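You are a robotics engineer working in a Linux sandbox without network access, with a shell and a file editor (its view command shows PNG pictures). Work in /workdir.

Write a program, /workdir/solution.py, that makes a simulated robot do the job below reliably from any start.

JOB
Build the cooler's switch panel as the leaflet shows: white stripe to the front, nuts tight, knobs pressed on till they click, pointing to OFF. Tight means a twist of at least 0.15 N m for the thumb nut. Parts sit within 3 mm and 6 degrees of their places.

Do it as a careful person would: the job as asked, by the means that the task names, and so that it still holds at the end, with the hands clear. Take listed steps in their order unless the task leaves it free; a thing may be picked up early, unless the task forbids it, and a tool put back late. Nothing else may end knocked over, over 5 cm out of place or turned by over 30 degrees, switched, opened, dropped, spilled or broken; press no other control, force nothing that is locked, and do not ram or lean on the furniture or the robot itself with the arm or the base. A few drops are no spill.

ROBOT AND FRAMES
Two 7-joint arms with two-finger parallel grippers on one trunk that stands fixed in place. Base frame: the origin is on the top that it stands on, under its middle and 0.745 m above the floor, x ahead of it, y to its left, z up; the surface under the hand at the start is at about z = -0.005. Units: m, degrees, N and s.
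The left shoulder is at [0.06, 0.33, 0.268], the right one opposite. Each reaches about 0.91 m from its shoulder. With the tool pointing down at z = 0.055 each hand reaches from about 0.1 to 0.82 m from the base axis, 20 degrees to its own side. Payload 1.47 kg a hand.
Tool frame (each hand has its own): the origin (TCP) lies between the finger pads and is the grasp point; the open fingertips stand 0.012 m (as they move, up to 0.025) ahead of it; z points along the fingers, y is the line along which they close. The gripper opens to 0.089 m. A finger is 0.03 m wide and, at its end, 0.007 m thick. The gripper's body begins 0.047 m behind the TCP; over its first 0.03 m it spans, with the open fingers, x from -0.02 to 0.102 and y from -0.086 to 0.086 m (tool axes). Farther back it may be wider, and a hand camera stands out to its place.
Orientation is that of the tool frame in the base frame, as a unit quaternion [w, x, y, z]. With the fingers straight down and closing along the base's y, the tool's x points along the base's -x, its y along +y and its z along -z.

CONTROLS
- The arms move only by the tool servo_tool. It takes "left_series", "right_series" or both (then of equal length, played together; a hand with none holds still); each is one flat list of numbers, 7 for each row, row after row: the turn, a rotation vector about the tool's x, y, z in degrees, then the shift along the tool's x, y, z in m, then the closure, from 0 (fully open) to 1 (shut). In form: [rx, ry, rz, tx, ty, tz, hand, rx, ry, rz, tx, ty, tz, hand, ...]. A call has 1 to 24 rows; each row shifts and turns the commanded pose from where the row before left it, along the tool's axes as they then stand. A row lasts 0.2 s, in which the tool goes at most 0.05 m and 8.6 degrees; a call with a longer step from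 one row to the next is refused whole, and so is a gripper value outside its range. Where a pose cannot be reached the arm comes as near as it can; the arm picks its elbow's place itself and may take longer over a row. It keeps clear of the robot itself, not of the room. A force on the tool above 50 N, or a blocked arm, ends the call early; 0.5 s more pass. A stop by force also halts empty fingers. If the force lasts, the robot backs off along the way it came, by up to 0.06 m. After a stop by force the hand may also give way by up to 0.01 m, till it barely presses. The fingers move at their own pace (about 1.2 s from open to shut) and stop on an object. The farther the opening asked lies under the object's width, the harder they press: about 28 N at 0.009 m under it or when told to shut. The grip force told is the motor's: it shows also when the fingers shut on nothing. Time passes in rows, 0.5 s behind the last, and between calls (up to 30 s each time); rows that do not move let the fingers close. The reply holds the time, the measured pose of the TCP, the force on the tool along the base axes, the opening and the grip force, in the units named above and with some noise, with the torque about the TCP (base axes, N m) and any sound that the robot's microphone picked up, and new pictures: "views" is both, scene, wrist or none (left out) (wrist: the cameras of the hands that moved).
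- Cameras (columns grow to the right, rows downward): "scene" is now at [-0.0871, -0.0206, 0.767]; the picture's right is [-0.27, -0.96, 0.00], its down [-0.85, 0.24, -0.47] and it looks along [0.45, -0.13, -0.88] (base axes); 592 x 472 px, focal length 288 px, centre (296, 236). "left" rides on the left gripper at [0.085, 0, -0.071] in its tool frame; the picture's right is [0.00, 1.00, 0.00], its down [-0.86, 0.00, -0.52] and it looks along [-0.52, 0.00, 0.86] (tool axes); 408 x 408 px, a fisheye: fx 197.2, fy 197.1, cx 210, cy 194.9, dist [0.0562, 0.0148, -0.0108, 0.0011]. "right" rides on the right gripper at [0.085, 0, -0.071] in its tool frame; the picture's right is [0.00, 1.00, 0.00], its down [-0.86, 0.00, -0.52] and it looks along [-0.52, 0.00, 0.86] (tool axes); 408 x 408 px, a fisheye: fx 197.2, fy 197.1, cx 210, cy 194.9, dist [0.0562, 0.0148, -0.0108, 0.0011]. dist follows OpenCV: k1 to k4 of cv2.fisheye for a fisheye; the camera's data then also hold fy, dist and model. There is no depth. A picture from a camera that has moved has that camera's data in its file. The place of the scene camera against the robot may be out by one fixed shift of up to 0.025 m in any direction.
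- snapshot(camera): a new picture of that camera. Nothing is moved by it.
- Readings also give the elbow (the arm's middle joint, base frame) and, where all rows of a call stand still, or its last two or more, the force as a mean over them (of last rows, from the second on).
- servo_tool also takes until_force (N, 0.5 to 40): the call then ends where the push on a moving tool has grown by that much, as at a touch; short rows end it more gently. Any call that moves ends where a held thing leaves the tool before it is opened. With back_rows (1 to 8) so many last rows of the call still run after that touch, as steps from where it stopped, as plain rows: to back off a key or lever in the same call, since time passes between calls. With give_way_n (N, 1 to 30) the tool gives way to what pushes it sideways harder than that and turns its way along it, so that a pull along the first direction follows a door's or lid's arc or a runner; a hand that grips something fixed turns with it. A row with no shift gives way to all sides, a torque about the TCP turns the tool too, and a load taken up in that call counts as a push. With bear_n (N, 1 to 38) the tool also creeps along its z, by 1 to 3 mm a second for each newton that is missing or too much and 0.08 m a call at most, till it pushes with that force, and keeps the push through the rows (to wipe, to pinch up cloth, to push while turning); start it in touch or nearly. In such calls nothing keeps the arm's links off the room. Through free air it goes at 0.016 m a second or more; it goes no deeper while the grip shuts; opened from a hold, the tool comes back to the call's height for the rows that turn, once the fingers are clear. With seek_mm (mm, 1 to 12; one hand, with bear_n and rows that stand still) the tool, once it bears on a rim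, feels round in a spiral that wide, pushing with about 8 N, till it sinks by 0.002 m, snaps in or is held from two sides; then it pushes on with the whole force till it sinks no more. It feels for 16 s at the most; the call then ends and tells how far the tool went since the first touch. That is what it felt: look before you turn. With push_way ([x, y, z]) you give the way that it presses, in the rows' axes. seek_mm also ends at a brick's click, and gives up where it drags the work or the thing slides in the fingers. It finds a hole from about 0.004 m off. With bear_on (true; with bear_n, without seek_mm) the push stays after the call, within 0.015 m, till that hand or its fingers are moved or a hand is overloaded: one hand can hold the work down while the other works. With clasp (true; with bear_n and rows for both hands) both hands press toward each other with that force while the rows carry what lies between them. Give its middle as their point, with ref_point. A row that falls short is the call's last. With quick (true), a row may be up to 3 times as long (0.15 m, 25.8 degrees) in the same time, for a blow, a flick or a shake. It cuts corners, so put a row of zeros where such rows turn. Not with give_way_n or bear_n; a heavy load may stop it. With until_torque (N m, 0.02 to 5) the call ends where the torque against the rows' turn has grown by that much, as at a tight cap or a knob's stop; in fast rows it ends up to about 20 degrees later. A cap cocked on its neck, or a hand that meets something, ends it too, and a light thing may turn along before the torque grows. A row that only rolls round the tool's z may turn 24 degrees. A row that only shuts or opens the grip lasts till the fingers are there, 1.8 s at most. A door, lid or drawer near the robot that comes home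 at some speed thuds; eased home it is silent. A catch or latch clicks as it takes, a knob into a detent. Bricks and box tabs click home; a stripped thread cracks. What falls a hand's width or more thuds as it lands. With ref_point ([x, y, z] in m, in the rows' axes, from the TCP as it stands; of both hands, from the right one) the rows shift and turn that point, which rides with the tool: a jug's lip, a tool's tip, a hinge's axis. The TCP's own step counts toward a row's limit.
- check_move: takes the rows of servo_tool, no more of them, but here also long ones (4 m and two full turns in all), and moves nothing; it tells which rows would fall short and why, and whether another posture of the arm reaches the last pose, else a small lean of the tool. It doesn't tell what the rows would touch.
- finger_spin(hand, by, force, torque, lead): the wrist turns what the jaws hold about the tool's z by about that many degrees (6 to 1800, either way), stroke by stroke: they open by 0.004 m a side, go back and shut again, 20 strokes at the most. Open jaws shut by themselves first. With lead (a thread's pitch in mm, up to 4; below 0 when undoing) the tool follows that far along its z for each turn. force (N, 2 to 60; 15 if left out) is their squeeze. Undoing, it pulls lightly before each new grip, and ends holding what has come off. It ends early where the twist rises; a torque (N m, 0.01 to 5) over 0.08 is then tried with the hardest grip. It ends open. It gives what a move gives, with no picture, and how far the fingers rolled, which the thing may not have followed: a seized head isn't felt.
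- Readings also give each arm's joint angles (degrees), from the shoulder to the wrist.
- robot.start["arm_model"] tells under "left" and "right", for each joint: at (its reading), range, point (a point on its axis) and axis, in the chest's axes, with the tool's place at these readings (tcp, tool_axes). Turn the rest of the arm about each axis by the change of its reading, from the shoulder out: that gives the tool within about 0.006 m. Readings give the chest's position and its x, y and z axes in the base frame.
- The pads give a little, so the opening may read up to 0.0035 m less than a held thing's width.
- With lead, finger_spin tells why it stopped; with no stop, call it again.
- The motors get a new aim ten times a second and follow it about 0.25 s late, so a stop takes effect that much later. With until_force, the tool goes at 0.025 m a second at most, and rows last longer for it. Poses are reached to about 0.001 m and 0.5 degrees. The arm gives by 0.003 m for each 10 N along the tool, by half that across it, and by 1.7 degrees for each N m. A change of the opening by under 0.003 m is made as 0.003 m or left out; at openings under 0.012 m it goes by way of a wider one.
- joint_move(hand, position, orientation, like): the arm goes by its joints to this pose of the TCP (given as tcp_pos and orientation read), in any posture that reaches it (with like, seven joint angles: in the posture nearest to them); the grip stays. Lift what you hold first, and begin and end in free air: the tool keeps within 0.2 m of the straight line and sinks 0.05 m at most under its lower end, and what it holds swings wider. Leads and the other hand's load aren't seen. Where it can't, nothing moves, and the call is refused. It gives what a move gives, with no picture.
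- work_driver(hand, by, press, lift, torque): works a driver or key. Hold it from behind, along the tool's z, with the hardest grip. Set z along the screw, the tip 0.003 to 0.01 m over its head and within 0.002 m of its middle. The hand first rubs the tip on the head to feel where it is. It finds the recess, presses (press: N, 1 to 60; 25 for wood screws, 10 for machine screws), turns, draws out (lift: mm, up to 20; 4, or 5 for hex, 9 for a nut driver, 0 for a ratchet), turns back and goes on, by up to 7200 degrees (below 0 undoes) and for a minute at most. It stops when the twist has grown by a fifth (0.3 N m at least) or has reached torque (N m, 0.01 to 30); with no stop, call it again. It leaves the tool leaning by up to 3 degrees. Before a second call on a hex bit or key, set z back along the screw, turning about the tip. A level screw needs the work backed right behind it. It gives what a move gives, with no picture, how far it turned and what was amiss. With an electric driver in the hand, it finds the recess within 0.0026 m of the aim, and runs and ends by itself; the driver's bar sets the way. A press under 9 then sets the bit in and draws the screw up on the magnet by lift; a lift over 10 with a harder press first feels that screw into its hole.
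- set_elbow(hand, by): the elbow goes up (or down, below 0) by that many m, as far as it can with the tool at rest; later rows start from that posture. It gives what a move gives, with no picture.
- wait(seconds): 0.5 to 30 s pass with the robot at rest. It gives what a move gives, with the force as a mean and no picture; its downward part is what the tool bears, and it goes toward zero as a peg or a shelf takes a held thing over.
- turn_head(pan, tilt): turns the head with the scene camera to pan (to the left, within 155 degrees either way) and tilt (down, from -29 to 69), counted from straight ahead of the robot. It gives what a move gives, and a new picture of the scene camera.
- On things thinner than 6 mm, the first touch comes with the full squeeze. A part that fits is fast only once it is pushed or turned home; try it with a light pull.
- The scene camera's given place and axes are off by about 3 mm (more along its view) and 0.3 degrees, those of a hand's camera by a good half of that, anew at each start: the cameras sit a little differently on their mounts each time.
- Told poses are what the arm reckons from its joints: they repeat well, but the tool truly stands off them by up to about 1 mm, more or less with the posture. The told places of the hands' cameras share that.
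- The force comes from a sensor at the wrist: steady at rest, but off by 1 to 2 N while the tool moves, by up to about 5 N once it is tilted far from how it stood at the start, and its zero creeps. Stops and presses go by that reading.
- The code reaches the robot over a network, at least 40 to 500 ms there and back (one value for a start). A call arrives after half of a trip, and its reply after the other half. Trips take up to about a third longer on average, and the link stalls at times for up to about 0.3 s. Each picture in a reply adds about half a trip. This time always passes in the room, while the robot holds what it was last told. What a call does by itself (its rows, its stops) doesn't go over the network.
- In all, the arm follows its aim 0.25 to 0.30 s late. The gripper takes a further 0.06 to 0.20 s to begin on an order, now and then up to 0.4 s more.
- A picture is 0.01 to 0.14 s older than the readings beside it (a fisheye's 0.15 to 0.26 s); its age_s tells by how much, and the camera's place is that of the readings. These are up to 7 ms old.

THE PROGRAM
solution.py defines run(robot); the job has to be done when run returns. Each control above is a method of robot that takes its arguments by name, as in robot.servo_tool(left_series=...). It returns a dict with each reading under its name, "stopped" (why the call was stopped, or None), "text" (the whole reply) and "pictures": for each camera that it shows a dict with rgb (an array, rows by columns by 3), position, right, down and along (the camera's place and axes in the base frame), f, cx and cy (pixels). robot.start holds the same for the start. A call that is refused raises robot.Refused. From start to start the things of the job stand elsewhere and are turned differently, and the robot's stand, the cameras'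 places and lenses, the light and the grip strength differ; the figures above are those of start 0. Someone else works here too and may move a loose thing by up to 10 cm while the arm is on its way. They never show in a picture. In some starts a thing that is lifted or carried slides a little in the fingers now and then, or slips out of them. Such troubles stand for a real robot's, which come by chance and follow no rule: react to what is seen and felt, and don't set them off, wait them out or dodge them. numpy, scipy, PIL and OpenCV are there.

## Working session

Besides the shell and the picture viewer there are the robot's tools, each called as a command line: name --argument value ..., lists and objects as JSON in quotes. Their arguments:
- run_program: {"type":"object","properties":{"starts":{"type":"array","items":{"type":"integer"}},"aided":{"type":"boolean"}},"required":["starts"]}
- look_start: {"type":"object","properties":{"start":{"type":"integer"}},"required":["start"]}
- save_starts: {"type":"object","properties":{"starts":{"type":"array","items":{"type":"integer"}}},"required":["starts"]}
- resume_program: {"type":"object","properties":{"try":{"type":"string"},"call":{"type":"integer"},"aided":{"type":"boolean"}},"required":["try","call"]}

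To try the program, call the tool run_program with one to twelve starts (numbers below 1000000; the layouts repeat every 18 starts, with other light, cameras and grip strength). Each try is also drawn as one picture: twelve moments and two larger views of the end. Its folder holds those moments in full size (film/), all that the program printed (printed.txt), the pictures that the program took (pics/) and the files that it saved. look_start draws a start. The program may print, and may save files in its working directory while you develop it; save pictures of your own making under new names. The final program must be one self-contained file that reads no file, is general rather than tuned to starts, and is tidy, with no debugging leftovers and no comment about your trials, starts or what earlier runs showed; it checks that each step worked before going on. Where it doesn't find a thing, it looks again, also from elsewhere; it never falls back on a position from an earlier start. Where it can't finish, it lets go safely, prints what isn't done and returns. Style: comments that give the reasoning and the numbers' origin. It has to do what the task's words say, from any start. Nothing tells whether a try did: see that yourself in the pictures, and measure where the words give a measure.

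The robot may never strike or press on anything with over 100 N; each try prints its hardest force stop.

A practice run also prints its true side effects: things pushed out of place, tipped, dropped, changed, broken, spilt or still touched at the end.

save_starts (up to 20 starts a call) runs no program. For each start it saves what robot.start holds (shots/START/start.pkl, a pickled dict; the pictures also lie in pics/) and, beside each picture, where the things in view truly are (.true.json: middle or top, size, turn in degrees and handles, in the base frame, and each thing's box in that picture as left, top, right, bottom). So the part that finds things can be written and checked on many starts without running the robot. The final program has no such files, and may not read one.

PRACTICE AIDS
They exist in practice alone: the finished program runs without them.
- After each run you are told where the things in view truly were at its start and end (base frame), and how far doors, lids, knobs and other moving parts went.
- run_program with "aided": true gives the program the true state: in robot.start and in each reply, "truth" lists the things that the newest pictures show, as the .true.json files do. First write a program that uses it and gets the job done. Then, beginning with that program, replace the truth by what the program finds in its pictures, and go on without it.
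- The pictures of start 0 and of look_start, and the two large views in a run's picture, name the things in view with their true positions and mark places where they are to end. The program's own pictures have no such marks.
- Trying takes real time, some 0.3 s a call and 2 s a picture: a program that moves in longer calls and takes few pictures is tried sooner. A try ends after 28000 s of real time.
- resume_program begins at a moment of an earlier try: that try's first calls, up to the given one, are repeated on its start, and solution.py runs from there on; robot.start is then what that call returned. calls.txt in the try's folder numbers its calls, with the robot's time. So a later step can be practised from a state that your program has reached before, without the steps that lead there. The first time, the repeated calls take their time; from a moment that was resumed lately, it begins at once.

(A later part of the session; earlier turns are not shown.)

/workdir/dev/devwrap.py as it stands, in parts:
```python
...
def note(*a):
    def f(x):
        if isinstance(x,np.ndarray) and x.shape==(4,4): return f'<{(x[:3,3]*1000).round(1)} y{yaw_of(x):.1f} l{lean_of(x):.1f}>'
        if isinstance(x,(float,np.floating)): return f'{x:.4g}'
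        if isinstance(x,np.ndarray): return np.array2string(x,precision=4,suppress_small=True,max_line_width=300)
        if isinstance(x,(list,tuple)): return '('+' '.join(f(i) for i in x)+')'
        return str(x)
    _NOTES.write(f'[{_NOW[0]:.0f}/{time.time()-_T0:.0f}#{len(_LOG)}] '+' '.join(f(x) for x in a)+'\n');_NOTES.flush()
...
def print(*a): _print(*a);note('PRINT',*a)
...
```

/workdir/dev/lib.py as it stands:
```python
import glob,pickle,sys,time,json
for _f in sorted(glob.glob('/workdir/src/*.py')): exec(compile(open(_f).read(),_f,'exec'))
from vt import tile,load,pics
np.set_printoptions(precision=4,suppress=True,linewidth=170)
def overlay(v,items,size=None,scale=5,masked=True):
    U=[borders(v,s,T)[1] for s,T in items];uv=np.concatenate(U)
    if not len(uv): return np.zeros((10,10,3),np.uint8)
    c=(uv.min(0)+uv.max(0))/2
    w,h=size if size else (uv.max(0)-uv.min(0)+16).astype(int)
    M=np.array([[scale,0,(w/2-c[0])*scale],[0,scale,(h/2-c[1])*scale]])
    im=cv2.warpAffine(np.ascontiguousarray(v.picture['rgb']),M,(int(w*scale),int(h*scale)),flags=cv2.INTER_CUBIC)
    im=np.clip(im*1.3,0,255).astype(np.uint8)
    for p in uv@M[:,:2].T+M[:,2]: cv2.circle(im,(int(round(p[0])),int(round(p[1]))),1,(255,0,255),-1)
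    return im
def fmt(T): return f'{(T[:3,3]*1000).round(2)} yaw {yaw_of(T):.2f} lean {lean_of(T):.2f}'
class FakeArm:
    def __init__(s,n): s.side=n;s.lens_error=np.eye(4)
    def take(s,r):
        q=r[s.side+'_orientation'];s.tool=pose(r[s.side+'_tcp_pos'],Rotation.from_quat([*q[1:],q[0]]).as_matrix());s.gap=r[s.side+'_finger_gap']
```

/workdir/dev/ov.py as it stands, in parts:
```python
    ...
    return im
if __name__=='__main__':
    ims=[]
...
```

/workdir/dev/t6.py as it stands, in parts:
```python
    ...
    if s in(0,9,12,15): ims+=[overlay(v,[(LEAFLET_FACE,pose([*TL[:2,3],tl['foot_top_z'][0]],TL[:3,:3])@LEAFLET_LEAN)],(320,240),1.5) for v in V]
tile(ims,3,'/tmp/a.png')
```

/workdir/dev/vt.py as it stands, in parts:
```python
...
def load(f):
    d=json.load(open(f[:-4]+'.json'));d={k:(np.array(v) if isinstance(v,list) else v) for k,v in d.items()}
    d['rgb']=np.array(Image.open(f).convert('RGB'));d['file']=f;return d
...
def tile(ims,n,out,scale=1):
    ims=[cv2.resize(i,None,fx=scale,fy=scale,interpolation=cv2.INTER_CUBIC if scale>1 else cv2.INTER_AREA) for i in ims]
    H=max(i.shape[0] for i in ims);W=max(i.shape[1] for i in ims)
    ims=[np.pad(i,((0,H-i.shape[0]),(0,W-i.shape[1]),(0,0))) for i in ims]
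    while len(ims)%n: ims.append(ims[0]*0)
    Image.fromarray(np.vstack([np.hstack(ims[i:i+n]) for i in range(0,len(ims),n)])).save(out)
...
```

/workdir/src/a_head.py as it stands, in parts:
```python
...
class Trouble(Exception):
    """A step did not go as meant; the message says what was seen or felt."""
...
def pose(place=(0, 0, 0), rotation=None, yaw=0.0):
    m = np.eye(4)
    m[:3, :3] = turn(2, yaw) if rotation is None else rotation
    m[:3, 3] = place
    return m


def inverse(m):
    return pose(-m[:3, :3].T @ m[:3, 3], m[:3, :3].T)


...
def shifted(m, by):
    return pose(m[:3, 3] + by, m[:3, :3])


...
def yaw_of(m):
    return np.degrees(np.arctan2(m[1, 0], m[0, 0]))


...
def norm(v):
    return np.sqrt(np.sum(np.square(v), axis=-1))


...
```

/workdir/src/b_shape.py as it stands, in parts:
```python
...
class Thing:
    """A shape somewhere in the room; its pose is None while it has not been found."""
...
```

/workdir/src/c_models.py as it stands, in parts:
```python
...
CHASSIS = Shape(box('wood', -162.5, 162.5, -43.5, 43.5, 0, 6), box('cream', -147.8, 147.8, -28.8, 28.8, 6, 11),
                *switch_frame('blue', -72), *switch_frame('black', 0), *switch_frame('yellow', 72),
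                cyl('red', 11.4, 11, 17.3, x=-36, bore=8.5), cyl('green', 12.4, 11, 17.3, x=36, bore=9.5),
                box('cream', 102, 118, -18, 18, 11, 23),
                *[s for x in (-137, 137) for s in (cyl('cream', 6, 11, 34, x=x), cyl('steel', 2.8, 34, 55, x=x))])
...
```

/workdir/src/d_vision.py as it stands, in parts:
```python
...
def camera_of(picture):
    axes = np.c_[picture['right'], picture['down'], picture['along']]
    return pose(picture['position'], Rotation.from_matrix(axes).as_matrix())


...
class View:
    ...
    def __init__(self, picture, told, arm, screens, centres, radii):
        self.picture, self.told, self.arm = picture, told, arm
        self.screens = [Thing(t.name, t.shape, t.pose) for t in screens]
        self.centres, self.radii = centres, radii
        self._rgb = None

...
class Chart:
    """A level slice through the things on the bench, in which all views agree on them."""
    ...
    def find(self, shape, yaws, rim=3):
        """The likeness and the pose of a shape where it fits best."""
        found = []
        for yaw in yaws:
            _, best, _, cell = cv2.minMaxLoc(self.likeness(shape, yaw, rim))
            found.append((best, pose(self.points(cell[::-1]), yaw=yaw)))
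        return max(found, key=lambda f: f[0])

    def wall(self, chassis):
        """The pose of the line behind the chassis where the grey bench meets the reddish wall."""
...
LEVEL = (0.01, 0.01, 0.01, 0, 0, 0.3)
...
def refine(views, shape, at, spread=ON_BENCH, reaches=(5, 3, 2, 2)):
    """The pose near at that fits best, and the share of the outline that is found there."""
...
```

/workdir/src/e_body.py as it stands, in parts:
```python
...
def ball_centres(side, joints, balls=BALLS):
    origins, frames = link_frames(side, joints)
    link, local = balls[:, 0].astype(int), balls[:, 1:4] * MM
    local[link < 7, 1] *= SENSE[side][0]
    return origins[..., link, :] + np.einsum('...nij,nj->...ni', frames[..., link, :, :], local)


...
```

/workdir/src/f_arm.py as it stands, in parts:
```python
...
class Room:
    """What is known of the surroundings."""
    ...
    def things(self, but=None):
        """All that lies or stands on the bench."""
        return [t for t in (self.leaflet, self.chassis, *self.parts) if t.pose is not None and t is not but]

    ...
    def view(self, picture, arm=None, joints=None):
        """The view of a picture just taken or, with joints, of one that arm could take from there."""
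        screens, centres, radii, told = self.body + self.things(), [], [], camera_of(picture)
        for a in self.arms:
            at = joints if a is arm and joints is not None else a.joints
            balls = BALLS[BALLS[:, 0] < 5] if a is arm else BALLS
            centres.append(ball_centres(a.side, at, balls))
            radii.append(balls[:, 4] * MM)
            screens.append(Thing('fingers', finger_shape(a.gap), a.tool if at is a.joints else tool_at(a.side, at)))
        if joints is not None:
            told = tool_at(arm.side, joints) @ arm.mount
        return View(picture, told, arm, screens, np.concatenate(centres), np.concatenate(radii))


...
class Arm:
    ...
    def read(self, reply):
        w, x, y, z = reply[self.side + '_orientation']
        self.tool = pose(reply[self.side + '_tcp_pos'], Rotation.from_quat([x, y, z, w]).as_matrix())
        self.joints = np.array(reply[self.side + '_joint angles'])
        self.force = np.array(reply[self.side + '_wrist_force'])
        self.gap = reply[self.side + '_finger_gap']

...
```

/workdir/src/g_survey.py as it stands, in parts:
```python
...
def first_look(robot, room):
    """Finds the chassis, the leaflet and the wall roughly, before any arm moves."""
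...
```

run_program --starts '[2,3,5,8,9,10,11,13,14,15,16,17]' --aided true

```text
start 2: the program ran to its end; ended at 36 s after 16 calls; force stops 0; side effects: none; picture: runs/011_start2/film.png
truly, at the start (base frame, m): blue switch middle [0.317, -0.023, 0.015], turned -24.0 degrees; black switch middle [0.102, -0.02, 0.015], turned 111.0 degrees; yellow switch middle [0.251, -0.09, 0.015], turned 142.0 degrees; capacitor middle [0.217, 0.027, 0.006], turned -56.0 degrees; pilot lamp middle [0.477, -0.074, 0.011], turned 146.0 degrees; fuse holder middle [0.062, 0.082, 0.011], turned 163.0 degrees; face plate middle [0.455, -0.193, 0.008], turned -51.0 degrees; thumb nut middle [0.617, -0.29, 0.002], turned -55.0 degrees; thumb nut middle [0.691, -0.326, 0.002], turned 13.0 degrees; pointer knob middle [0.565, -0.388, 0.004], turned 4.0 degrees; pointer knob middle [0.455, -0.547, 0.004], turned -97.0 degrees; pointer knob middle [0.536, -0.586, 0.004], turned -27.0 degrees; panel leaflet middle [0.575, 0.007, 0.128], turned -48.0 degrees; panel chassis middle [0.37, -0.259, 0.026], turned -47.0 degrees
truly, at the end (base frame, m): blue switch middle [0.317, -0.023, 0.015], turned -24.0 degrees; black switch middle [0.102, -0.02, 0.015], turned 111.0 degrees; yellow switch middle [0.251, -0.09, 0.015], turned 142.0 degrees; capacitor middle [0.217, 0.027, 0.006], turned -56.0 degrees; pilot lamp middle [0.477, -0.074, 0.011], turned 146.0 degrees; fuse holder middle [0.062, 0.082, 0.011], turned 163.0 degrees; face plate middle [0.455, -0.193, 0.008], turned -51.0 degrees; thumb nut middle [0.617, -0.29, 0.002], turned -55.0 degrees; thumb nut middle [0.691, -0.326, 0.002], turned 13.0 degrees; pointer knob middle [0.565, -0.388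, 0.004], turned 4.0 degrees; pointer knob middle [0.455, -0.547, 0.004], turned -97.0 degrees; pointer knob middle [0.536, -0.586, 0.004], turned -27.0 degrees; panel leaflet middle [0.575, 0.007, 0.128], turned -48.0 degrees; panel chassis middle [0.37, -0.259, 0.026], turned -47.0 degrees

start 3: the program ran to its end; ended at 39 s after 19 calls; force stops 0; side effects: none; picture: runs/011_start3/film.png
truly, at the start (base frame, m): blue switch middle [0.194, -0.023, 0.017], turned 48.0 degrees; black switch middle [0.076, -0.133, 0.017], turned -100.0 degrees; yellow switch middle [0.207, -0.107, 0.017], turned -114.0 degrees; capacitor middle [0.214, 0.064, 0.008], turned 65.0 degrees; pilot lamp middle [0.062, 0.117, 0.013], turned 142.0 degrees; fuse holder middle [0.108, -0.183, 0.013], turned 173.0 degrees; face plate middle [0.383, -0.138, 0.01], turned -54.0 degrees; thumb nut middle [0.52, -0.285, 0.004], turned 50.0 degrees; thumb nut middle [0.636, -0.382, 0.004], turned 13.0 degrees; pointer knob middle [0.576, -0.359, 0.006], turned -48.0 degrees; pointer knob middle [0.429, -0.54, 0.006], turned -61.0 degrees; pointer knob middle [0.603, -0.487, 0.006], turned -61.0 degrees; panel leaflet middle [0.55, -0.024, 0.13], turned -39.0 degrees; panel chassis middle [0.355, -0.258, 0.028], turned -49.0 degrees
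truly, at the end (base frame, m): blue switch middle [0.194, -0.023, 0.017], turned 48.0 degrees; black switch middle [0.076, -0.133, 0.017], turned -100.0 degrees; yellow switch middle [0.207, -0.107, 0.017], turned -114.0 degrees; capacitor middle [0.214, 0.064, 0.008], turned 65.0 degrees; pilot lamp middle [0.062, 0.117, 0.013], turned 142.0 degrees; fuse holder middle [0.108, -0.183, 0.013], turned 173.0 degrees; face plate middle [0.383, -0.138, 0.01], turned -54.0 degrees; thumb nut middle [0.52, -0.285, 0.004], turned 50.0 degrees; thumb nut middle [0.636, -0.382, 0.004], turned 13.0 degrees; pointer knob middle [0.576, -0.359, 0.006], turned -48.0 degrees; pointer knob middle [0.429, -0.54, 0.006], turned -61.0 degrees; pointer knob middle [0.603, -0.487, 0.006], turned -61.0 degrees; panel chassis middle [0.355, -0.258, 0.028], turned -49.0 degrees; panel leaflet middle [0.55, -0.024, 0.13], turned -39.0 degrees

start 5: the program ran to its end; ended at 39 s after 21 calls; force stops 0; side effects: none; picture: runs/011_start5/film.png
truly, at the start (base frame, m): blue switch middle [0.226, 0.052, 0.01], turned -90.0 degrees; black switch middle [0.052, 0.129, 0.01], turned 44.0 degrees; yellow switch middle [0.131, -0.166, 0.01], turned 58.0 degrees; capacitor middle [0.313, 0.038, 0.001], turned 8.0 degrees; pilot lamp middle [0.093, -0.089, 0.006], turned -160.0 degrees; fuse holder middle [0.339, -0.153, 0.006], turned -149.0 degrees; face plate middle [0.481, -0.149, 0.003], turned -42.0 degrees; thumb nut middle [0.552, -0.352, -0.003], turned 39.0 degrees; thumb nut middle [0.584, -0.304, -0.003], turned 38.0 degrees; pointer knob middle [0.393, -0.401, -0.001], turned -11.0 degrees; pointer knob middle [0.464, -0.454, -0.001], turned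 -76.0 degrees; pointer knob middle [0.629, -0.525, -0.001], turned -66.0 degrees; panel leaflet middle [0.599, -0.014, 0.123], turned -44.0 degrees; panel chassis middle [0.329, -0.227, 0.021], turned -44.0 degrees
truly, at the end (base frame, m): blue switch middle [0.226, 0.052, 0.01], turned -90.0 degrees; black switch middle [0.052, 0.129, 0.01], turned 44.0 degrees; yellow switch middle [0.131, -0.166, 0.01], turned 58.0 degrees; capacitor middle [0.313, 0.038, 0.001], turned 8.0 degrees; pilot lamp middle [0.093, -0.089, 0.006], turned -160.0 degrees; fuse holder middle [0.339, -0.153, 0.006], turned -149.0 degrees; face plate middle [0.481, -0.149, 0.003], turned -42.0 degrees; thumb nut middle [0.552, -0.352, -0.003], turned 39.0 degrees; thumb nut middle [0.584, -0.304, -0.003], turned 38.0 degrees; pointer knob middle [0.393, -0.401, -0.001], turned -11.0 degrees; pointer knob middle [0.464, -0.454, -0.001], turned -76.0 degrees; pointer knob middle [0.629, -0.525, -0.001], turned -66.0 degrees; panel chassis middle [0.329, -0.227, 0.021], turned -44.0 degrees

start 8: the program ran to its end; ended at 50 s after 26 calls; force stops 0; side effects: none; picture: runs/011_start8/film.png
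truly, at the start (base frame, m): blue switch middle [0.252, 0.025, 0.014], turned 47.0 degrees; black switch middle [0.055, 0.075, 0.014], turned 173.0 degrees; yellow switch middle [0.296, -0.095, 0.014], turned -14.0 degrees; capacitor middle [0.235, 0.084, 0.005], turned 11.0 degrees; pilot lamp middle [0.371, -0.2, 0.01], turned 112.0 degrees; fuse holder middle [0.026, -0.238, 0.01], turned -65.0 degrees; face plate middle [0.278, -0.316, 0.007], turned -75.0 degrees; thumb nut middle [0.394, -0.445, 0.001], turned -28.0 degrees; thumb nut middle [0.288, -0.527, 0.001], turned -7.0 degrees; pointer knob middle [0.11, -0.539, 0.003], turned -79.0 degrees; pointer knob middle [0.214, -0.582, 0.003], turned 140.0 degrees; pointer knob middle [0.326, -0.623, 0.003], turned -111.0 degrees; panel leaflet middle [0.511, -0.235, 0.127], turned -83.0 degrees
truly, at the end (base frame, m): blue switch middle [0.252, 0.025, 0.014], turned 47.0 degrees; black switch middle [0.055, 0.075, 0.014], turned 173.0 degrees; yellow switch middle [0.296, -0.095, 0.014], turned -14.0 degrees; capacitor middle [0.235, 0.084, 0.005], turned 11.0 degrees; pilot lamp middle [0.371, -0.2, 0.01], turned 112.0 degrees; fuse holder middle [0.026, -0.238, 0.01], turned -65.0 degrees; face plate middle [0.278, -0.316, 0.007], turned -75.0 degrees; thumb nut middle [0.394, -0.445, 0.001], turned -28.0 degrees; thumb nut middle [0.288, -0.527, 0.001], turned -7.0 degrees; pointer knob middle [0.11, -0.539, 0.003], turned -79.0 degrees; pointer knob middle [0.214, -0.582, 0.003], turned 140.0 degrees; pointer knob middle [0.326, -0.623, 0.003], turned -111.0 degrees; panel leaflet middle [0.511, -0.235, 0.127], turned -83.0 degrees; panel chassis middle [0.179, -0.282, 0.025], turned -83.0 degrees

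start 9: the program ran to its end; ended at 34 s after 17 calls; force stops 0; side effects: none; picture: runs/011_start9/film.png
truly, at the start (base frame, m): blue switch middle [0.366, 0.585, 0.016], turned -97.0 degrees; black switch middle [0.432, 0.639, 0.016], turned -93.0 degrees; yellow switch middle [0.234, 0.47, 0.016], turned -70.0 degrees; capacitor middle [0.26, 0.792, 0.007], turned -136.0 degrees; pilot lamp middle [0.466, 0.328, 0.012], turned 112.0 degrees; fuse holder middle [0.475, 0.384, 0.012], turned -177.0 degrees; face plate middle [0.406, 0.317, 0.009], turned -96.0 degrees; thumb nut middle [0.459, 0.138, 0.003], turned -13.0 degrees; thumb nut middle [0.35, 0.005, 0.003], turned -41.0 degrees; pointer knob middle [0.184, 0.174, 0.005], turned -81.0 degrees; pointer knob middle [0.108, 0.032, 0.005], turned -163.0 degrees; pointer knob middle [0.13, -0.051, 0.005], turned -103.0 degrees; panel leaflet middle [0.606, 0.245, 0.129], turned -96.0 degrees; panel chassis middle [0.274, 0.278, 0.027], turned -96.0 degrees
truly, at the end (base frame, m): blue switch middle [0.366, 0.585, 0.016], turned -97.0 degrees; black switch middle [0.432, 0.639, 0.016], turned -93.0 degrees; yellow switch middle [0.234, 0.47, 0.016], turned -70.0 degrees; capacitor middle [0.26, 0.792, 0.007], turned -136.0 degrees; face plate middle [0.406, 0.317, 0.009], turned -96.0 degrees; thumb nut middle [0.459, 0.138, 0.003], turned -13.0 degrees; thumb nut middle [0.35, 0.005, 0.003], turned -41.0 degrees; pointer knob middle [0.184, 0.174, 0.005], turned -81.0 degrees; pointer knob middle [0.108, 0.032, 0.005], turned -163.0 degrees; pointer knob middle [0.13, -0.051, 0.005], turned -103.0 degrees

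start 10: the program ran to its end; ended at 38 s after 16 calls; force stops 0; side effects: none; picture: runs/011_start10/film.png
truly, at the start (base frame, m): blue switch middle [0.411, 0.52, 0.019], turned -122.0 degrees; black switch middle [0.667, 0.468, 0.019], turned 90.0 degrees; yellow switch middle [0.448, 0.461, 0.019], turned 12.0 degrees; capacitor middle [0.497, 0.328, 0.009], turned -92.0 degrees; pilot lamp middle [0.727, 0.302, 0.014], turned 130.0 degrees; fuse holder middle [0.795, 0.311, 0.015], turned 115.0 degrees; face plate middle [0.421, 0.12, 0.012], turned 54.0 degrees; thumb nut middle [0.253, 0.071, 0.006], turned -77.0 degrees; thumb nut middle [0.235, -0.05, 0.006], turned -43.0 degrees; pointer knob middle [0.137, 0.184, 0.008], turned -100.0 degrees; pointer knob middle [0.065, 0.116, 0.008], turned -164.0 degrees; pointer knob middle [0.151, 0.047, 0.008], turned -148.0 degrees; panel leaflet middle [0.583, 0.035, 0.131], turned -133.0 degrees; panel chassis middle [0.344, 0.258, 0.029], turned -133.0 degrees
truly, at the end (base frame, m): black switch middle [0.667, 0.468, 0.019], turned 90.0 degrees; capacitor middle [0.497, 0.328, 0.009], turned -92.0 degrees; pilot lamp middle [0.727, 0.302, 0.014], turned 130.0 degrees; face plate middle [0.421, 0.12, 0.012], turned 54.0 degrees; thumb nut middle [0.253, 0.071, 0.006], turned -77.0 degrees; thumb nut middle [0.235, -0.05, 0.006], turned -43.0 degrees; pointer knob middle [0.137, 0.184, 0.008], turned -100.0 degrees; pointer knob middle [0.065, 0.116, 0.008], turned -164.0 degrees; pointer knob middle [0.151, 0.047, 0.008], turned -148.0 degrees

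start 11: the program ran to its end; ended at 34 s after 17 calls; force stops 0; side effects: none; picture: runs/011_start11/film.png
truly, at the start (base frame, m): blue switch middle [0.225, -0.033, 0.016], turned 67.0 degrees; black switch middle [0.245, 0.101, 0.016], turned -34.0 degrees; yellow switch middle [0.275, -0.253, 0.016], turned 10.0 degrees; capacitor middle [0.199, -0.214, 0.006], turned -117.0 degrees; pilot lamp middle [0.078, 0.064, 0.011], turned 119.0 degrees; fuse holder middle [0.153, -0.01, 0.012], turned 91.0 degrees; face plate middle [0.461, -0.178, 0.009], turned -54.0 degrees; thumb nut middle [0.563, -0.345, 0.003], turned 16.0 degrees; thumb nut middle [0.698, -0.399, 0.003], turned 75.0 degrees; pointer knob middle [0.508, -0.41, 0.005], turned 9.0 degrees; pointer knob middle [0.629, -0.432, 0.005], turned -90.0 degrees; pointer knob middle [0.51, -0.565, 0.005], turned -96.0 degrees; panel leaflet middle [0.565, 0.017, 0.128], turned -44.0 degrees; panel chassis middle [0.377, -0.239, 0.026], turned -47.0 degrees
truly, at the end (base frame, m): blue switch middle [0.225, -0.033, 0.016], turned 67.0 degrees; black switch middle [0.245, 0.101, 0.016], turned -34.0 degrees; yellow switch middle [0.275, -0.253, 0.016], turned 10.0 degrees; capacitor middle [0.199, -0.214, 0.006], turned -117.0 degrees; pilot lamp middle [0.078, 0.064, 0.011], turned 119.0 degrees; fuse holder middle [0.153, -0.01, 0.012], turned 91.0 degrees; face plate middle [0.461, -0.178, 0.009], turned -54.0 degrees; thumb nut middle [0.563, -0.345, 0.003], turned 16.0 degrees; pointer knob middle [0.508, -0.41, 0.005], turned 9.0 degrees; pointer knob middle [0.629, -0.432, 0.005], turned -90.0 degrees; pointer knob middle [0.51, -0.565, 0.005], turned -96.0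 degrees; panel chassis middle [0.377, -0.239, 0.026], turned -47.0 degrees; panel leaflet middle [0.565, 0.017, 0.128], turned -44.0 degrees

start 13: the program ran to its end; ended at 34 s after 16 calls; force stops 0; side effects: none; picture: runs/011_start13/film.png
truly, at the start (base frame, m): blue switch middle [0.159, -0.003, 0.014], turned -164.0 degrees; black switch middle [0.309, 0.164, 0.014], turned 145.0 degrees; yellow switch middle [0.14, -0.185, 0.014], turned -96.0 degrees; capacitor middle [0.291, -0.128, 0.004], turned -91.0 degrees; pilot lamp middle [0.381, -0.363, 0.009], turned 102.0 degrees; fuse holder middle [0.401, -0.065, 0.01], turned 96.0 degrees; face plate middle [0.325, -0.341, 0.007], turned -90.0 degrees; thumb nut middle [0.376, -0.558, 0.001], turned 10.0 degrees; thumb nut middle [0.36, -0.667, 0.001], turned 19.0 degrees; pointer knob middle [0.167, -0.479, 0.003], turned -38.0 degrees; pointer knob middle [0.272, -0.583, 0.003], turned -161.0 degrees; pointer knob middle [0.228, -0.703, 0.003], turned -42.0 degrees; panel leaflet middle [0.545, -0.374, 0.126], turned -88.0 degrees; panel chassis middle [0.247, -0.315, 0.024], turned -91.0 degrees
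truly, at the end (base frame, m): blue switch middle [0.159, -0.003, 0.014], turned -164.0 degrees; black switch middle [0.309, 0.164, 0.014], turned 145.0 degrees; yellow switch middle [0.14, -0.185, 0.014], turned -96.0 degrees; capacitor middle [0.291, -0.128, 0.004], turned -91.0 degrees; pilot lamp middle [0.381, -0.363, 0.009], turned 102.0 degrees; fuse holder middle [0.401, -0.065, 0.01], turned 96.0 degrees; face plate middle [0.325, -0.341, 0.007], turned -90.0 degrees; pointer knob middle [0.167, -0.479, 0.003], turned -38.0 degrees; pointer knob middle [0.272, -0.583, 0.003], turned -161.0 degrees; pointer knob middle [0.228, -0.703, 0.003], turned -42.0 degrees; panel leaflet middle [0.545, -0.374, 0.126], turned -88.0 degrees

start 14: the program ran to its end; ended at 51 s after 23 calls; force stops 0; side effects: none; picture: runs/011_start14/film.png
truly, at the start (base frame, m): blue switch middle [0.095, -0.182, 0.02], turned -44.0 degrees; black switch middle [0.053, 0.158, 0.02], turned -156.0 degrees; yellow switch middle [0.187, -0.049, 0.02], turned -41.0 degrees; capacitor middle [0.067, -0.078, 0.01], turned 154.0 degrees; pilot lamp middle [0.256, -0.24, 0.015], turned 126.0 degrees; fuse holder middle [0.126, 0.021, 0.016], turned -122.0 degrees; face plate middle [0.35, -0.123, 0.013], turned -45.0 degrees; thumb nut middle [0.513, -0.233, 0.007], turned 23.0 degrees; thumb nut middle [0.596, -0.315, 0.007], turned 30.0 degrees; pointer knob middle [0.488, -0.305, 0.009], turned -73.0 degrees; pointer knob middle [0.527, -0.432, 0.009], turned -115.0 degrees; pointer knob middle [0.658, -0.463, 0.009], turned -12.0 degrees; panel leaflet middle [0.565, 0.002, 0.132], turned -50.0 degrees; panel chassis middle [0.308, -0.216,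 0.03], turned -49.0 degrees
truly, at the end (base frame, m): blue switch middle [0.095, -0.182, 0.02], turned -44.0 degrees; black switch middle [0.053, 0.158, 0.02], turned -156.0 degrees; yellow switch middle [0.187, -0.049, 0.02], turned -41.0 degrees; capacitor middle [0.067, -0.078, 0.01], turned 154.0 degrees; pilot lamp middle [0.256, -0.24, 0.015], turned 126.0 degrees; fuse holder middle [0.126, 0.021, 0.016], turned -122.0 degrees; face plate middle [0.35, -0.123, 0.013], turned -45.0 degrees; thumb nut middle [0.513, -0.233, 0.007], turned 23.0 degrees; thumb nut middle [0.596, -0.315, 0.007], turned 30.0 degrees; pointer knob middle [0.488, -0.305, 0.009], turned -73.0 degrees; pointer knob middle [0.527, -0.432, 0.009], turned -115.0 degrees; pointer knob middle [0.658, -0.463, 0.009], turned -12.0 degrees; panel chassis middle [0.308, -0.216, 0.03], turned -49.0 degrees; panel leaflet middle [0.565, 0.002, 0.132], turned -50.0 degrees

start 15: the program ran to its end; ended at 36 s after 16 calls; force stops 0; side effects: none; picture: runs/011_start15/film.png
truly, at the start (base frame, m): blue switch middle [0.359, 0.321, 0.01], turned -149.0 degrees; black switch middle [0.185, 0.38, 0.01], turned 131.0 degrees; yellow switch middle [0.264, 0.297, 0.01], turned -127.0 degrees; capacitor middle [0.36, 0.229, 0.001], turned -72.0 degrees; pilot lamp middle [0.275, 0.408, 0.006], turned -122.0 degrees; fuse holder middle [0.148, 0.186, 0.006], turned 7.0 degrees; face plate middle [0.409, -0.017, 0.003], turned 91.0 degrees; thumb nut middle [0.344, -0.195, -0.003], turned -16.0 degrees; thumb nut middle [0.407, -0.241, -0.003], turned -28.0 degrees; pointer knob middle [0.169, -0.148, -0.001], turned -58.0 degrees; pointer knob middle [0.302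, -0.248, -0.001], turned -137.0 degrees; pointer knob middle [0.318, -0.319, -0.001], turned -89.0 degrees; panel leaflet middle [0.585, -0.045, 0.123], turned -95.0 degrees; panel chassis middle [0.289, 0.054, 0.021], turned -96.0 degrees
truly, at the end (base frame, m): blue switch middle [0.359, 0.321, 0.01], turned -149.0 degrees; black switch middle [0.185, 0.38, 0.01], turned 131.0 degrees; yellow switch middle [0.264, 0.297, 0.01], turned -127.0 degrees; capacitor middle [0.36, 0.229, 0.001], turned -72.0 degrees; pilot lamp middle [0.275, 0.408, 0.006], turned -122.0 degrees; fuse holder middle [0.148, 0.186, 0.006], turned 7.0 degrees; face plate middle [0.409, -0.017, 0.003], turned 91.0 degrees; thumb nut middle [0.344, -0.195, -0.003], turned -16.0 degrees; thumb nut middle [0.407, -0.241, -0.003], turned -28.0 degrees; pointer knob middle [0.169, -0.148, -0.001], turned -58.0 degrees; pointer knob middle [0.302, -0.248, -0.001], turned -137.0 degrees; pointer knob middle [0.318, -0.319, -0.001], turned -89.0 degrees; panel chassis middle [0.289, 0.054, 0.021], turned -96.0 degrees

start 16: the program ran to its end; ended at 33 s after 17 calls; force stops 0; side effects: none; picture: runs/011_start16/film.png
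truly, at the start (base frame, m): blue switch middle [0.434, 0.509, 0.016], turned -145.0 degrees; black switch middle [0.723, 0.473, 0.016], turned -144.0 degrees; yellow switch middle [0.58, 0.341, 0.016], turned -151.0 degrees; capacitor middle [0.602, 0.264, 0.007], turned -152.0 degrees; pilot lamp middle [0.357, 0.407, 0.012], turned 60.0 degrees; fuse holder middle [0.457, 0.651, 0.012], turned -94.0 degrees; face plate middle [0.439, 0.135, 0.009], turned 43.0 degrees; thumb nut middle [0.236, 0.049, 0.003], turned -31.0 degrees; thumb nut middle [0.232, -0.077, 0.003], turned -8.0 degrees; pointer knob middle [0.114, 0.154, 0.005], turned -75.0 degrees; pointer knob middle [0.152, 0.015, 0.005], turned -148.0 degrees; pointer knob middle [0.103, -0.057, 0.005], turned -93.0 degrees; panel leaflet middle [0.606, 0.037, 0.129], turned -132.0 degrees; panel chassis middle [0.359, 0.262, 0.027], turned -132.0 degrees
truly, at the end (base frame, m): blue switch middle [0.434, 0.509, 0.016], turned -145.0 degrees; black switch middle [0.723, 0.473, 0.016], turned -144.0 degrees; yellow switch middle [0.58, 0.341, 0.016], turned -151.0 degrees; capacitor middle [0.602, 0.264, 0.007], turned -152.0 degrees; pilot lamp middle [0.357, 0.407, 0.012], turned 60.0 degrees; fuse holder middle [0.457, 0.651, 0.012], turned -94.0 degrees; face plate middle [0.439, 0.135, 0.009], turned 43.0 degrees; thumb nut middle [0.236, 0.049, 0.003], turned -31.0 degrees; thumb nut middle [0.232, -0.077, 0.003], turned -8.0 degrees; pointer knob middle [0.114, 0.154, 0.005], turned -75.0 degrees; pointer knob middle [0.152, 0.015, 0.005], turned -148.0 degrees; pointer knob middle [0.103, -0.057, 0.005], turned -93.0 degrees; panel chassis middle [0.359, 0.262, 0.027], turned -132.0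 degrees

start 17: the program ran to its end; ended at 41 s after 19 calls; force stops 0; side effects: none; picture: runs/011_start17/film.png
truly, at the start (base frame, m): blue switch middle [0.287, -0.109, 0.02], turned -55.0 degrees; black switch middle [0.186, -0.006, 0.02], turned 69.0 degrees; yellow switch middle [0.177, -0.137, 0.02], turned 148.0 degrees; capacitor middle [0.394, -0.249, 0.011], turned -48.0 degrees; pilot lamp middle [0.367, -0.196, 0.016], turned 180.0 degrees; fuse holder middle [0.235, -0.083, 0.016], turned -51.0 degrees; face plate middle [0.295, -0.347, 0.013], turned -93.0 degrees; thumb nut middle [0.38, -0.513, 0.007], turned -38.0 degrees; thumb nut middle [0.382, -0.593, 0.007], turned 111.0 degrees; pointer knob middle [0.141, -0.541, 0.009], turned -29.0 degrees; pointer knob middle [0.164, -0.635, 0.009], turned -111.0 degrees; pointer knob middle [0.317, -0.639, 0.009], turned 123.0 degrees; panel leaflet middle [0.534, -0.312, 0.133], turned -94.0 degrees
truly, at the end (base frame, m): blue switch middle [0.287, -0.109, 0.02], turned -55.0 degrees; black switch middle [0.186, -0.006, 0.02], turned 69.0 degrees; yellow switch middle [0.177, -0.137, 0.02], turned 148.0 degrees; capacitor middle [0.394, -0.249, 0.011], turned -48.0 degrees; pilot lamp middle [0.367, -0.196, 0.016], turned 180.0 degrees; fuse holder middle [0.235, -0.083, 0.016], turned -51.0 degrees; face plate middle [0.295, -0.347, 0.013], turned -93.0 degrees; thumb nut middle [0.38, -0.513, 0.007], turned -38.0 degrees; thumb nut middle [0.382, -0.593, 0.007], turned 111.0 degrees; pointer knob middle [0.141, -0.541, 0.009], turned -29.0 degrees; pointer knob middle [0.164, -0.635, 0.009], turned -111.0 degrees; pointer knob middle [0.317, -0.639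, 0.009], turned 123.0 degrees; panel chassis middle [0.214, -0.332, 0.031], turned -95.0 degrees
```

```bash
cd /workdir; for d in runs/011*; do echo $d $(tail -n 1 $d/notes.txt) $(grep -c refused $d/notes.txt) $(grep move $d/notes.txt | awk '{print $NF}' | sort -g | tail -1); done; python - <<'EOF'
import pickle
L=pickle.load(open('/workdir/runs/011_start8/log.pkl','rb'))
print(L[0][2].keys()); print([ (n,list(r.get('pictures',{}))) for n,k,r in L]); print(L[-1][2]['truth'][:3] if 'truth' in L[-1][2] else None)
EOF
```

```text
runs/011_start10 [37/30#17] end cpu 2.808 0 6.7
runs/011_start11 [34/30#18] end cpu 2.909 0 7.5
runs/011_start13 [34/28#17] end cpu 3.073 0 7.837
runs/011_start14 [50/39#24] end cpu 4.268 0 10.3
runs/011_start15 [36/31#17] end cpu 2.947 0 4.923
runs/011_start16 [33/29#18] end cpu 2.795 0 14
runs/011_start17 [40/33#20] end cpu 3.073 0 3.919
runs/011_start2 [36/30#17] end cpu 2.836 0 5.047
runs/011_start3 [39/32#20] end cpu 3.396 0 12.5
runs/011_start5 [38/34#22] end cpu 2.901 0 5.1
runs/011_start8 [50/43#27] end cpu 3.626 0 4.423
runs/011_start9 [34/29#18] end cpu 2.987 0 3.64
dict_keys(['stopped', 'text', 'time', 'left_tcp_pos', 'left_orientation', 'left_wrist_force', 'left_torque', 'left_finger_gap', 'left_grasp_force', 'left_joint angles', 'left_elbow', 'right_tcp_pos', 'right_orientation', 'right_wrist_force', 'right_torque', 'right_finger_gap', 'right_grasp_force', 'right_joint angles', 'right_elbow', 'chest position', 'chest axes', 'head pan, tilt', 'truth', 'pictures', 'arm_model'])
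[('start', ['scene', 'right', 'left']), ('servo_tool', []), ('servo_tool', []), ('joint_move', []), ('servo_tool', ['right']), ('joint_move', []), ('servo_tool', ['left']), ('joint_move', []), ('joint_move', []), ('servo_tool', ['right']), ('joint_move', []), ('servo_tool', ['left']), ('joint_move', []), ('servo_tool', ['right']), ('joint_move', []), ('servo_tool', ['left']), ('joint_move', []), ('joint_move', []), ('joint_move', []), ('servo_tool', ['right']), ('joint_move', []), ('joint_move', []), ('joint_move', []), ('servo_tool', ['right']), ('joint_move', []), ('joint_move', []), ('servo_tool', ['left'])]
[{'name': 'blue switch', 'centre': [0.252, 0.025, 0.014], 'size': [0.03, 0.034, 0.04], 'yaw': 47.0, 'tilt': 0, 'foot_top_z': [-0.006, 0.034]}, {'name': 'black switch', 'centre': [0.055, 0.075, 0.014], 'size': [0.03, 0.034, 0.04], 'yaw': 173.0, 'tilt': 0, 'foot_top_z': [-0.006, 0.034]}, {'name': 'yellow switch', 'centre': [0.296, -0.095, 0.014], 'size': [0.03, 0.034, 0.04], 'yaw': -14.0, 'tilt': 0, 'foot_top_z': [-0.006, 0.034]}]
```

```bash
cd /workdir/dev && cat > rp.py <<'EOF'
from lib import *
import lib
lib.note=lambda *a:None
class R:
    def __init__(s,start): s.start=start
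def logof(d): return pickle.load(open(glob.glob(f'/workdir/runs/{d}')[-1]+'/log.pkl','rb'))
def truths(L):
    out=[]
    for _,_,r in L:
        for t in r.get('truth',[]):
            if not any(t['name']==o['name'] and norm(np.array(t['centre'])-o['centre'])<0.005 for o in out): out.append(t)
    for t in out:
        T=pose([*t['centre'][:2],t['foot_top_z'][0]],yaw=t['yaw'])
        if 'switch' in t['name']: T=T@pose([0,-0.004,0])
        if 'chassis' in t['name']: T=T@pose([0,0,-0.006])
        t['T']=T
    return out
def replay(n):
    L=logof(f'01[01]_start{n}');rb=R(L[0][2]);room=Room(rb);first_look(rb,room)
    views=[room.view(a.picture,a) for a in room.arms]
    for _,k,r in L[1:]:
        for a in room.arms: a.read(r)
        for a in room.arms:
            if a.side in r.get('pictures',{}): views.append(room.view(r['pictures'][a.side],a))
    return room,views,truths(L),L
ALL=[0,1,2,3,5,6,7,8,9,10,11,13,14,15,16,17]
if __name__=='__main__':
    E=[]
    for n in ALL:
        L=logof(f'01[01]_start{n}')
        for c,k,r in L:
            if c=='joint_move':
                s=k['hand'];q=np.array(r[s+'_joint angles']);d=norm(ball_centres(s,q)-ball_centres(s,np.array(k['like']))).max();E.append((d,norm(np.array(r[s+'_tcp_pos'])-k['position'])))
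                if d>0.015: print(n,np.round(k['like']),np.round(q-k['like']),round(d,3))
    print(np.percentile(E,[50,90,100],axis=0))
    room,views,tr,L=replay(7)
    tile([v.picture['rgb'] for v in views],4,'/tmp/a.png')
EOF
python rp.py
```

```text
0 [-19.   2.  -0. 107.   0.  71.  28.] [ 11.   0. -12.  -0.   1.   0.  -1.] 0.016
3 [-19.   2.  -0. 107.   0.  71.  28.] [-12.   0.  13.   0.  -1.  -0.   1.] 0.018
8 [118. -57.   0. 154.   0.  83.  82.] [-4. -0.  3. -0.  2.  0. -3.] 0.02
9 [ -25.  -56.   -0.  144.   -0.   92. -151.] [ 4. -0. -2.  0. -2. -0.  2.] 0.016
15 [ -25.  -56.   -0.  144.   -0.   92. -151.] [ 4.  0. -2.  0. -2. -0.  3.] 0.016
16 [-19.   2.   0. 107.  -0.  71.  28.] [-14.   0.  14.  -0.  -1.   0.   1.] 0.02
[[0.0035 0.0006]
 [0.0114 0.0009]
 [0.0199 0.0014]]
```

View /tmp/a.png

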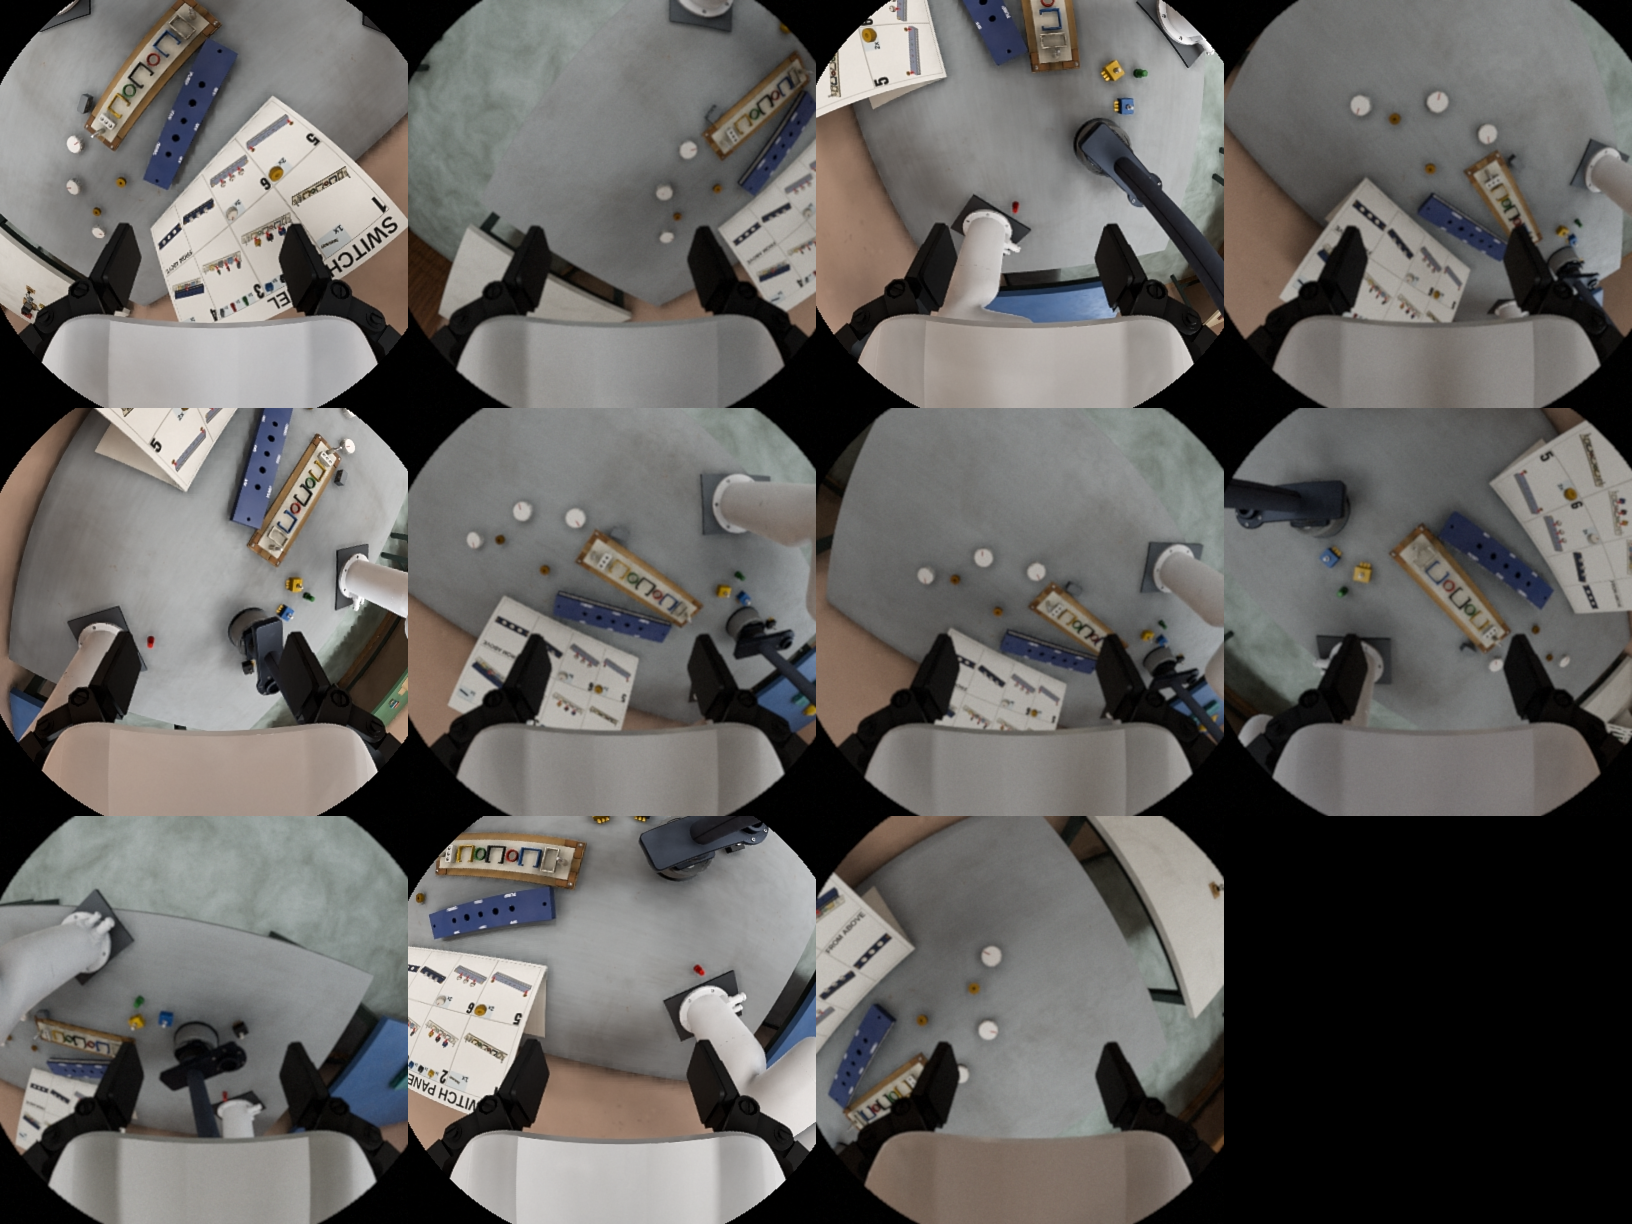

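```bash
cd /workdir && python - <<'EOF'
p='src/d_vision.py';s=open(p).read()
s=s.replace("""        self.screens = [Thing(t.name, t.shape, t.pose) for t in screens]
        self.centres, self.radii = centres, radii
""","""        self.screens, self.centres, self.radii = screens, centres, radii
""")
open(p,'w').write(s)
p='src/f_arm.py';s=open(p).read()
s=s.replace("""        screens, centres, radii, told = self.body + self.things(), [], [], camera_of(picture)
""","""        # Parts move on, so a view keeps its own copies of them.
        screens = self.body + [Thing(t.name, t.shape, t.pose) if t in self.parts else t for t in self.things()]
        centres, radii, told = [], [], camera_of(picture)
""")
open(p,'w').write(s)
p='src/g_survey.py';s=open(p).read()
s+='''

def measure_bench(room, views):
    """Replaces the scene camera's rough places by those from the hands, which also give the height."""
    rough = room.chassis.pose
    chart = Chart(views, room.height + 0.008, rough[:2, 3], (0.24, 0.24))
    chassis = chart.find(CHASSIS, yaw_of(rough) + np.arange(-6, 6.1, 2))[1]
    chassis[2, 3] = room.height
    room.chassis.pose, quality = refine(views, CHASSIS, chassis, LEVEL, (4, 3, 2, 2))
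    note('chassis', room.chassis.pose, quality)  #D
    if quality < 0.4:
        raise Trouble('the hand cameras do not find the chassis')
    room.height = room.chassis.pose[2, 3]
    shift = (room.chassis.pose - rough)[:3, 3]
    room.wall.pose, room.leaflet.pose = shifted(room.wall.pose, shift), shifted(room.leaflet.pose, shift)
'''
open(p,'w').write(s)
EOF
cd dev && cat > t8.py <<'EOF'
from rp import *
ims=[]
for n in ALL:
    room,views,tr,L=replay(n);t=time.time();N=[];lib.note=lambda *a:N.append(a);measure_bench(room,views)
    T=[t for t in tr if 'chassis' in t['name']][0]['T'];lf=[t for t in tr if 'leaflet' in t['name']][0]['T']
    print(n,fmt(inverse(T)@room.chassis.pose),round(N[0][2],2),'leaf',fmt(inverse(lf)@room.leaflet.pose),round(time.time()-t,1))
    if n in (7,8,14,1):
        c=Chart(views,room.height+0.018,room.chassis.pose[:2,3],(0.6,0.6))
        ims+=[np.clip(128+100*np.dstack([c.tints[...,0]+c.tints[...,1]/2+c.tints[...,2]/3,c.tints[...,0]-c.tints[...,1]/2+c.tints[...,2]/3,c.tints[...,0]-c.tints[...,2]*2/3]),0,255).astype(np.uint8)[::-1,::-1],np.dstack([np.clip(c.detail*2500,0,255).astype(np.uint8)]*3)[::-1,::-1]]
tile(ims,4,'/tmp/a.png',1.2)
EOF
python t8.py
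```

```text
Traceback (most recent call last):
  File "/workdir/dev/t8.py", line 4, in <module>
    room,views,tr,L=replay(n);t=time.time();N=[];lib.note=lambda *a:N.append(a);measure_bench(room,views)
                                                                                ~~~~~~~~~~~~~^^^^^^^^^^^^
  File "/workdir/src/g_survey.py", line 75, in measure_bench
    raise Trouble('the hand cameras do not find the chassis')
lib.Trouble: the hand cameras do not find the chassis
```

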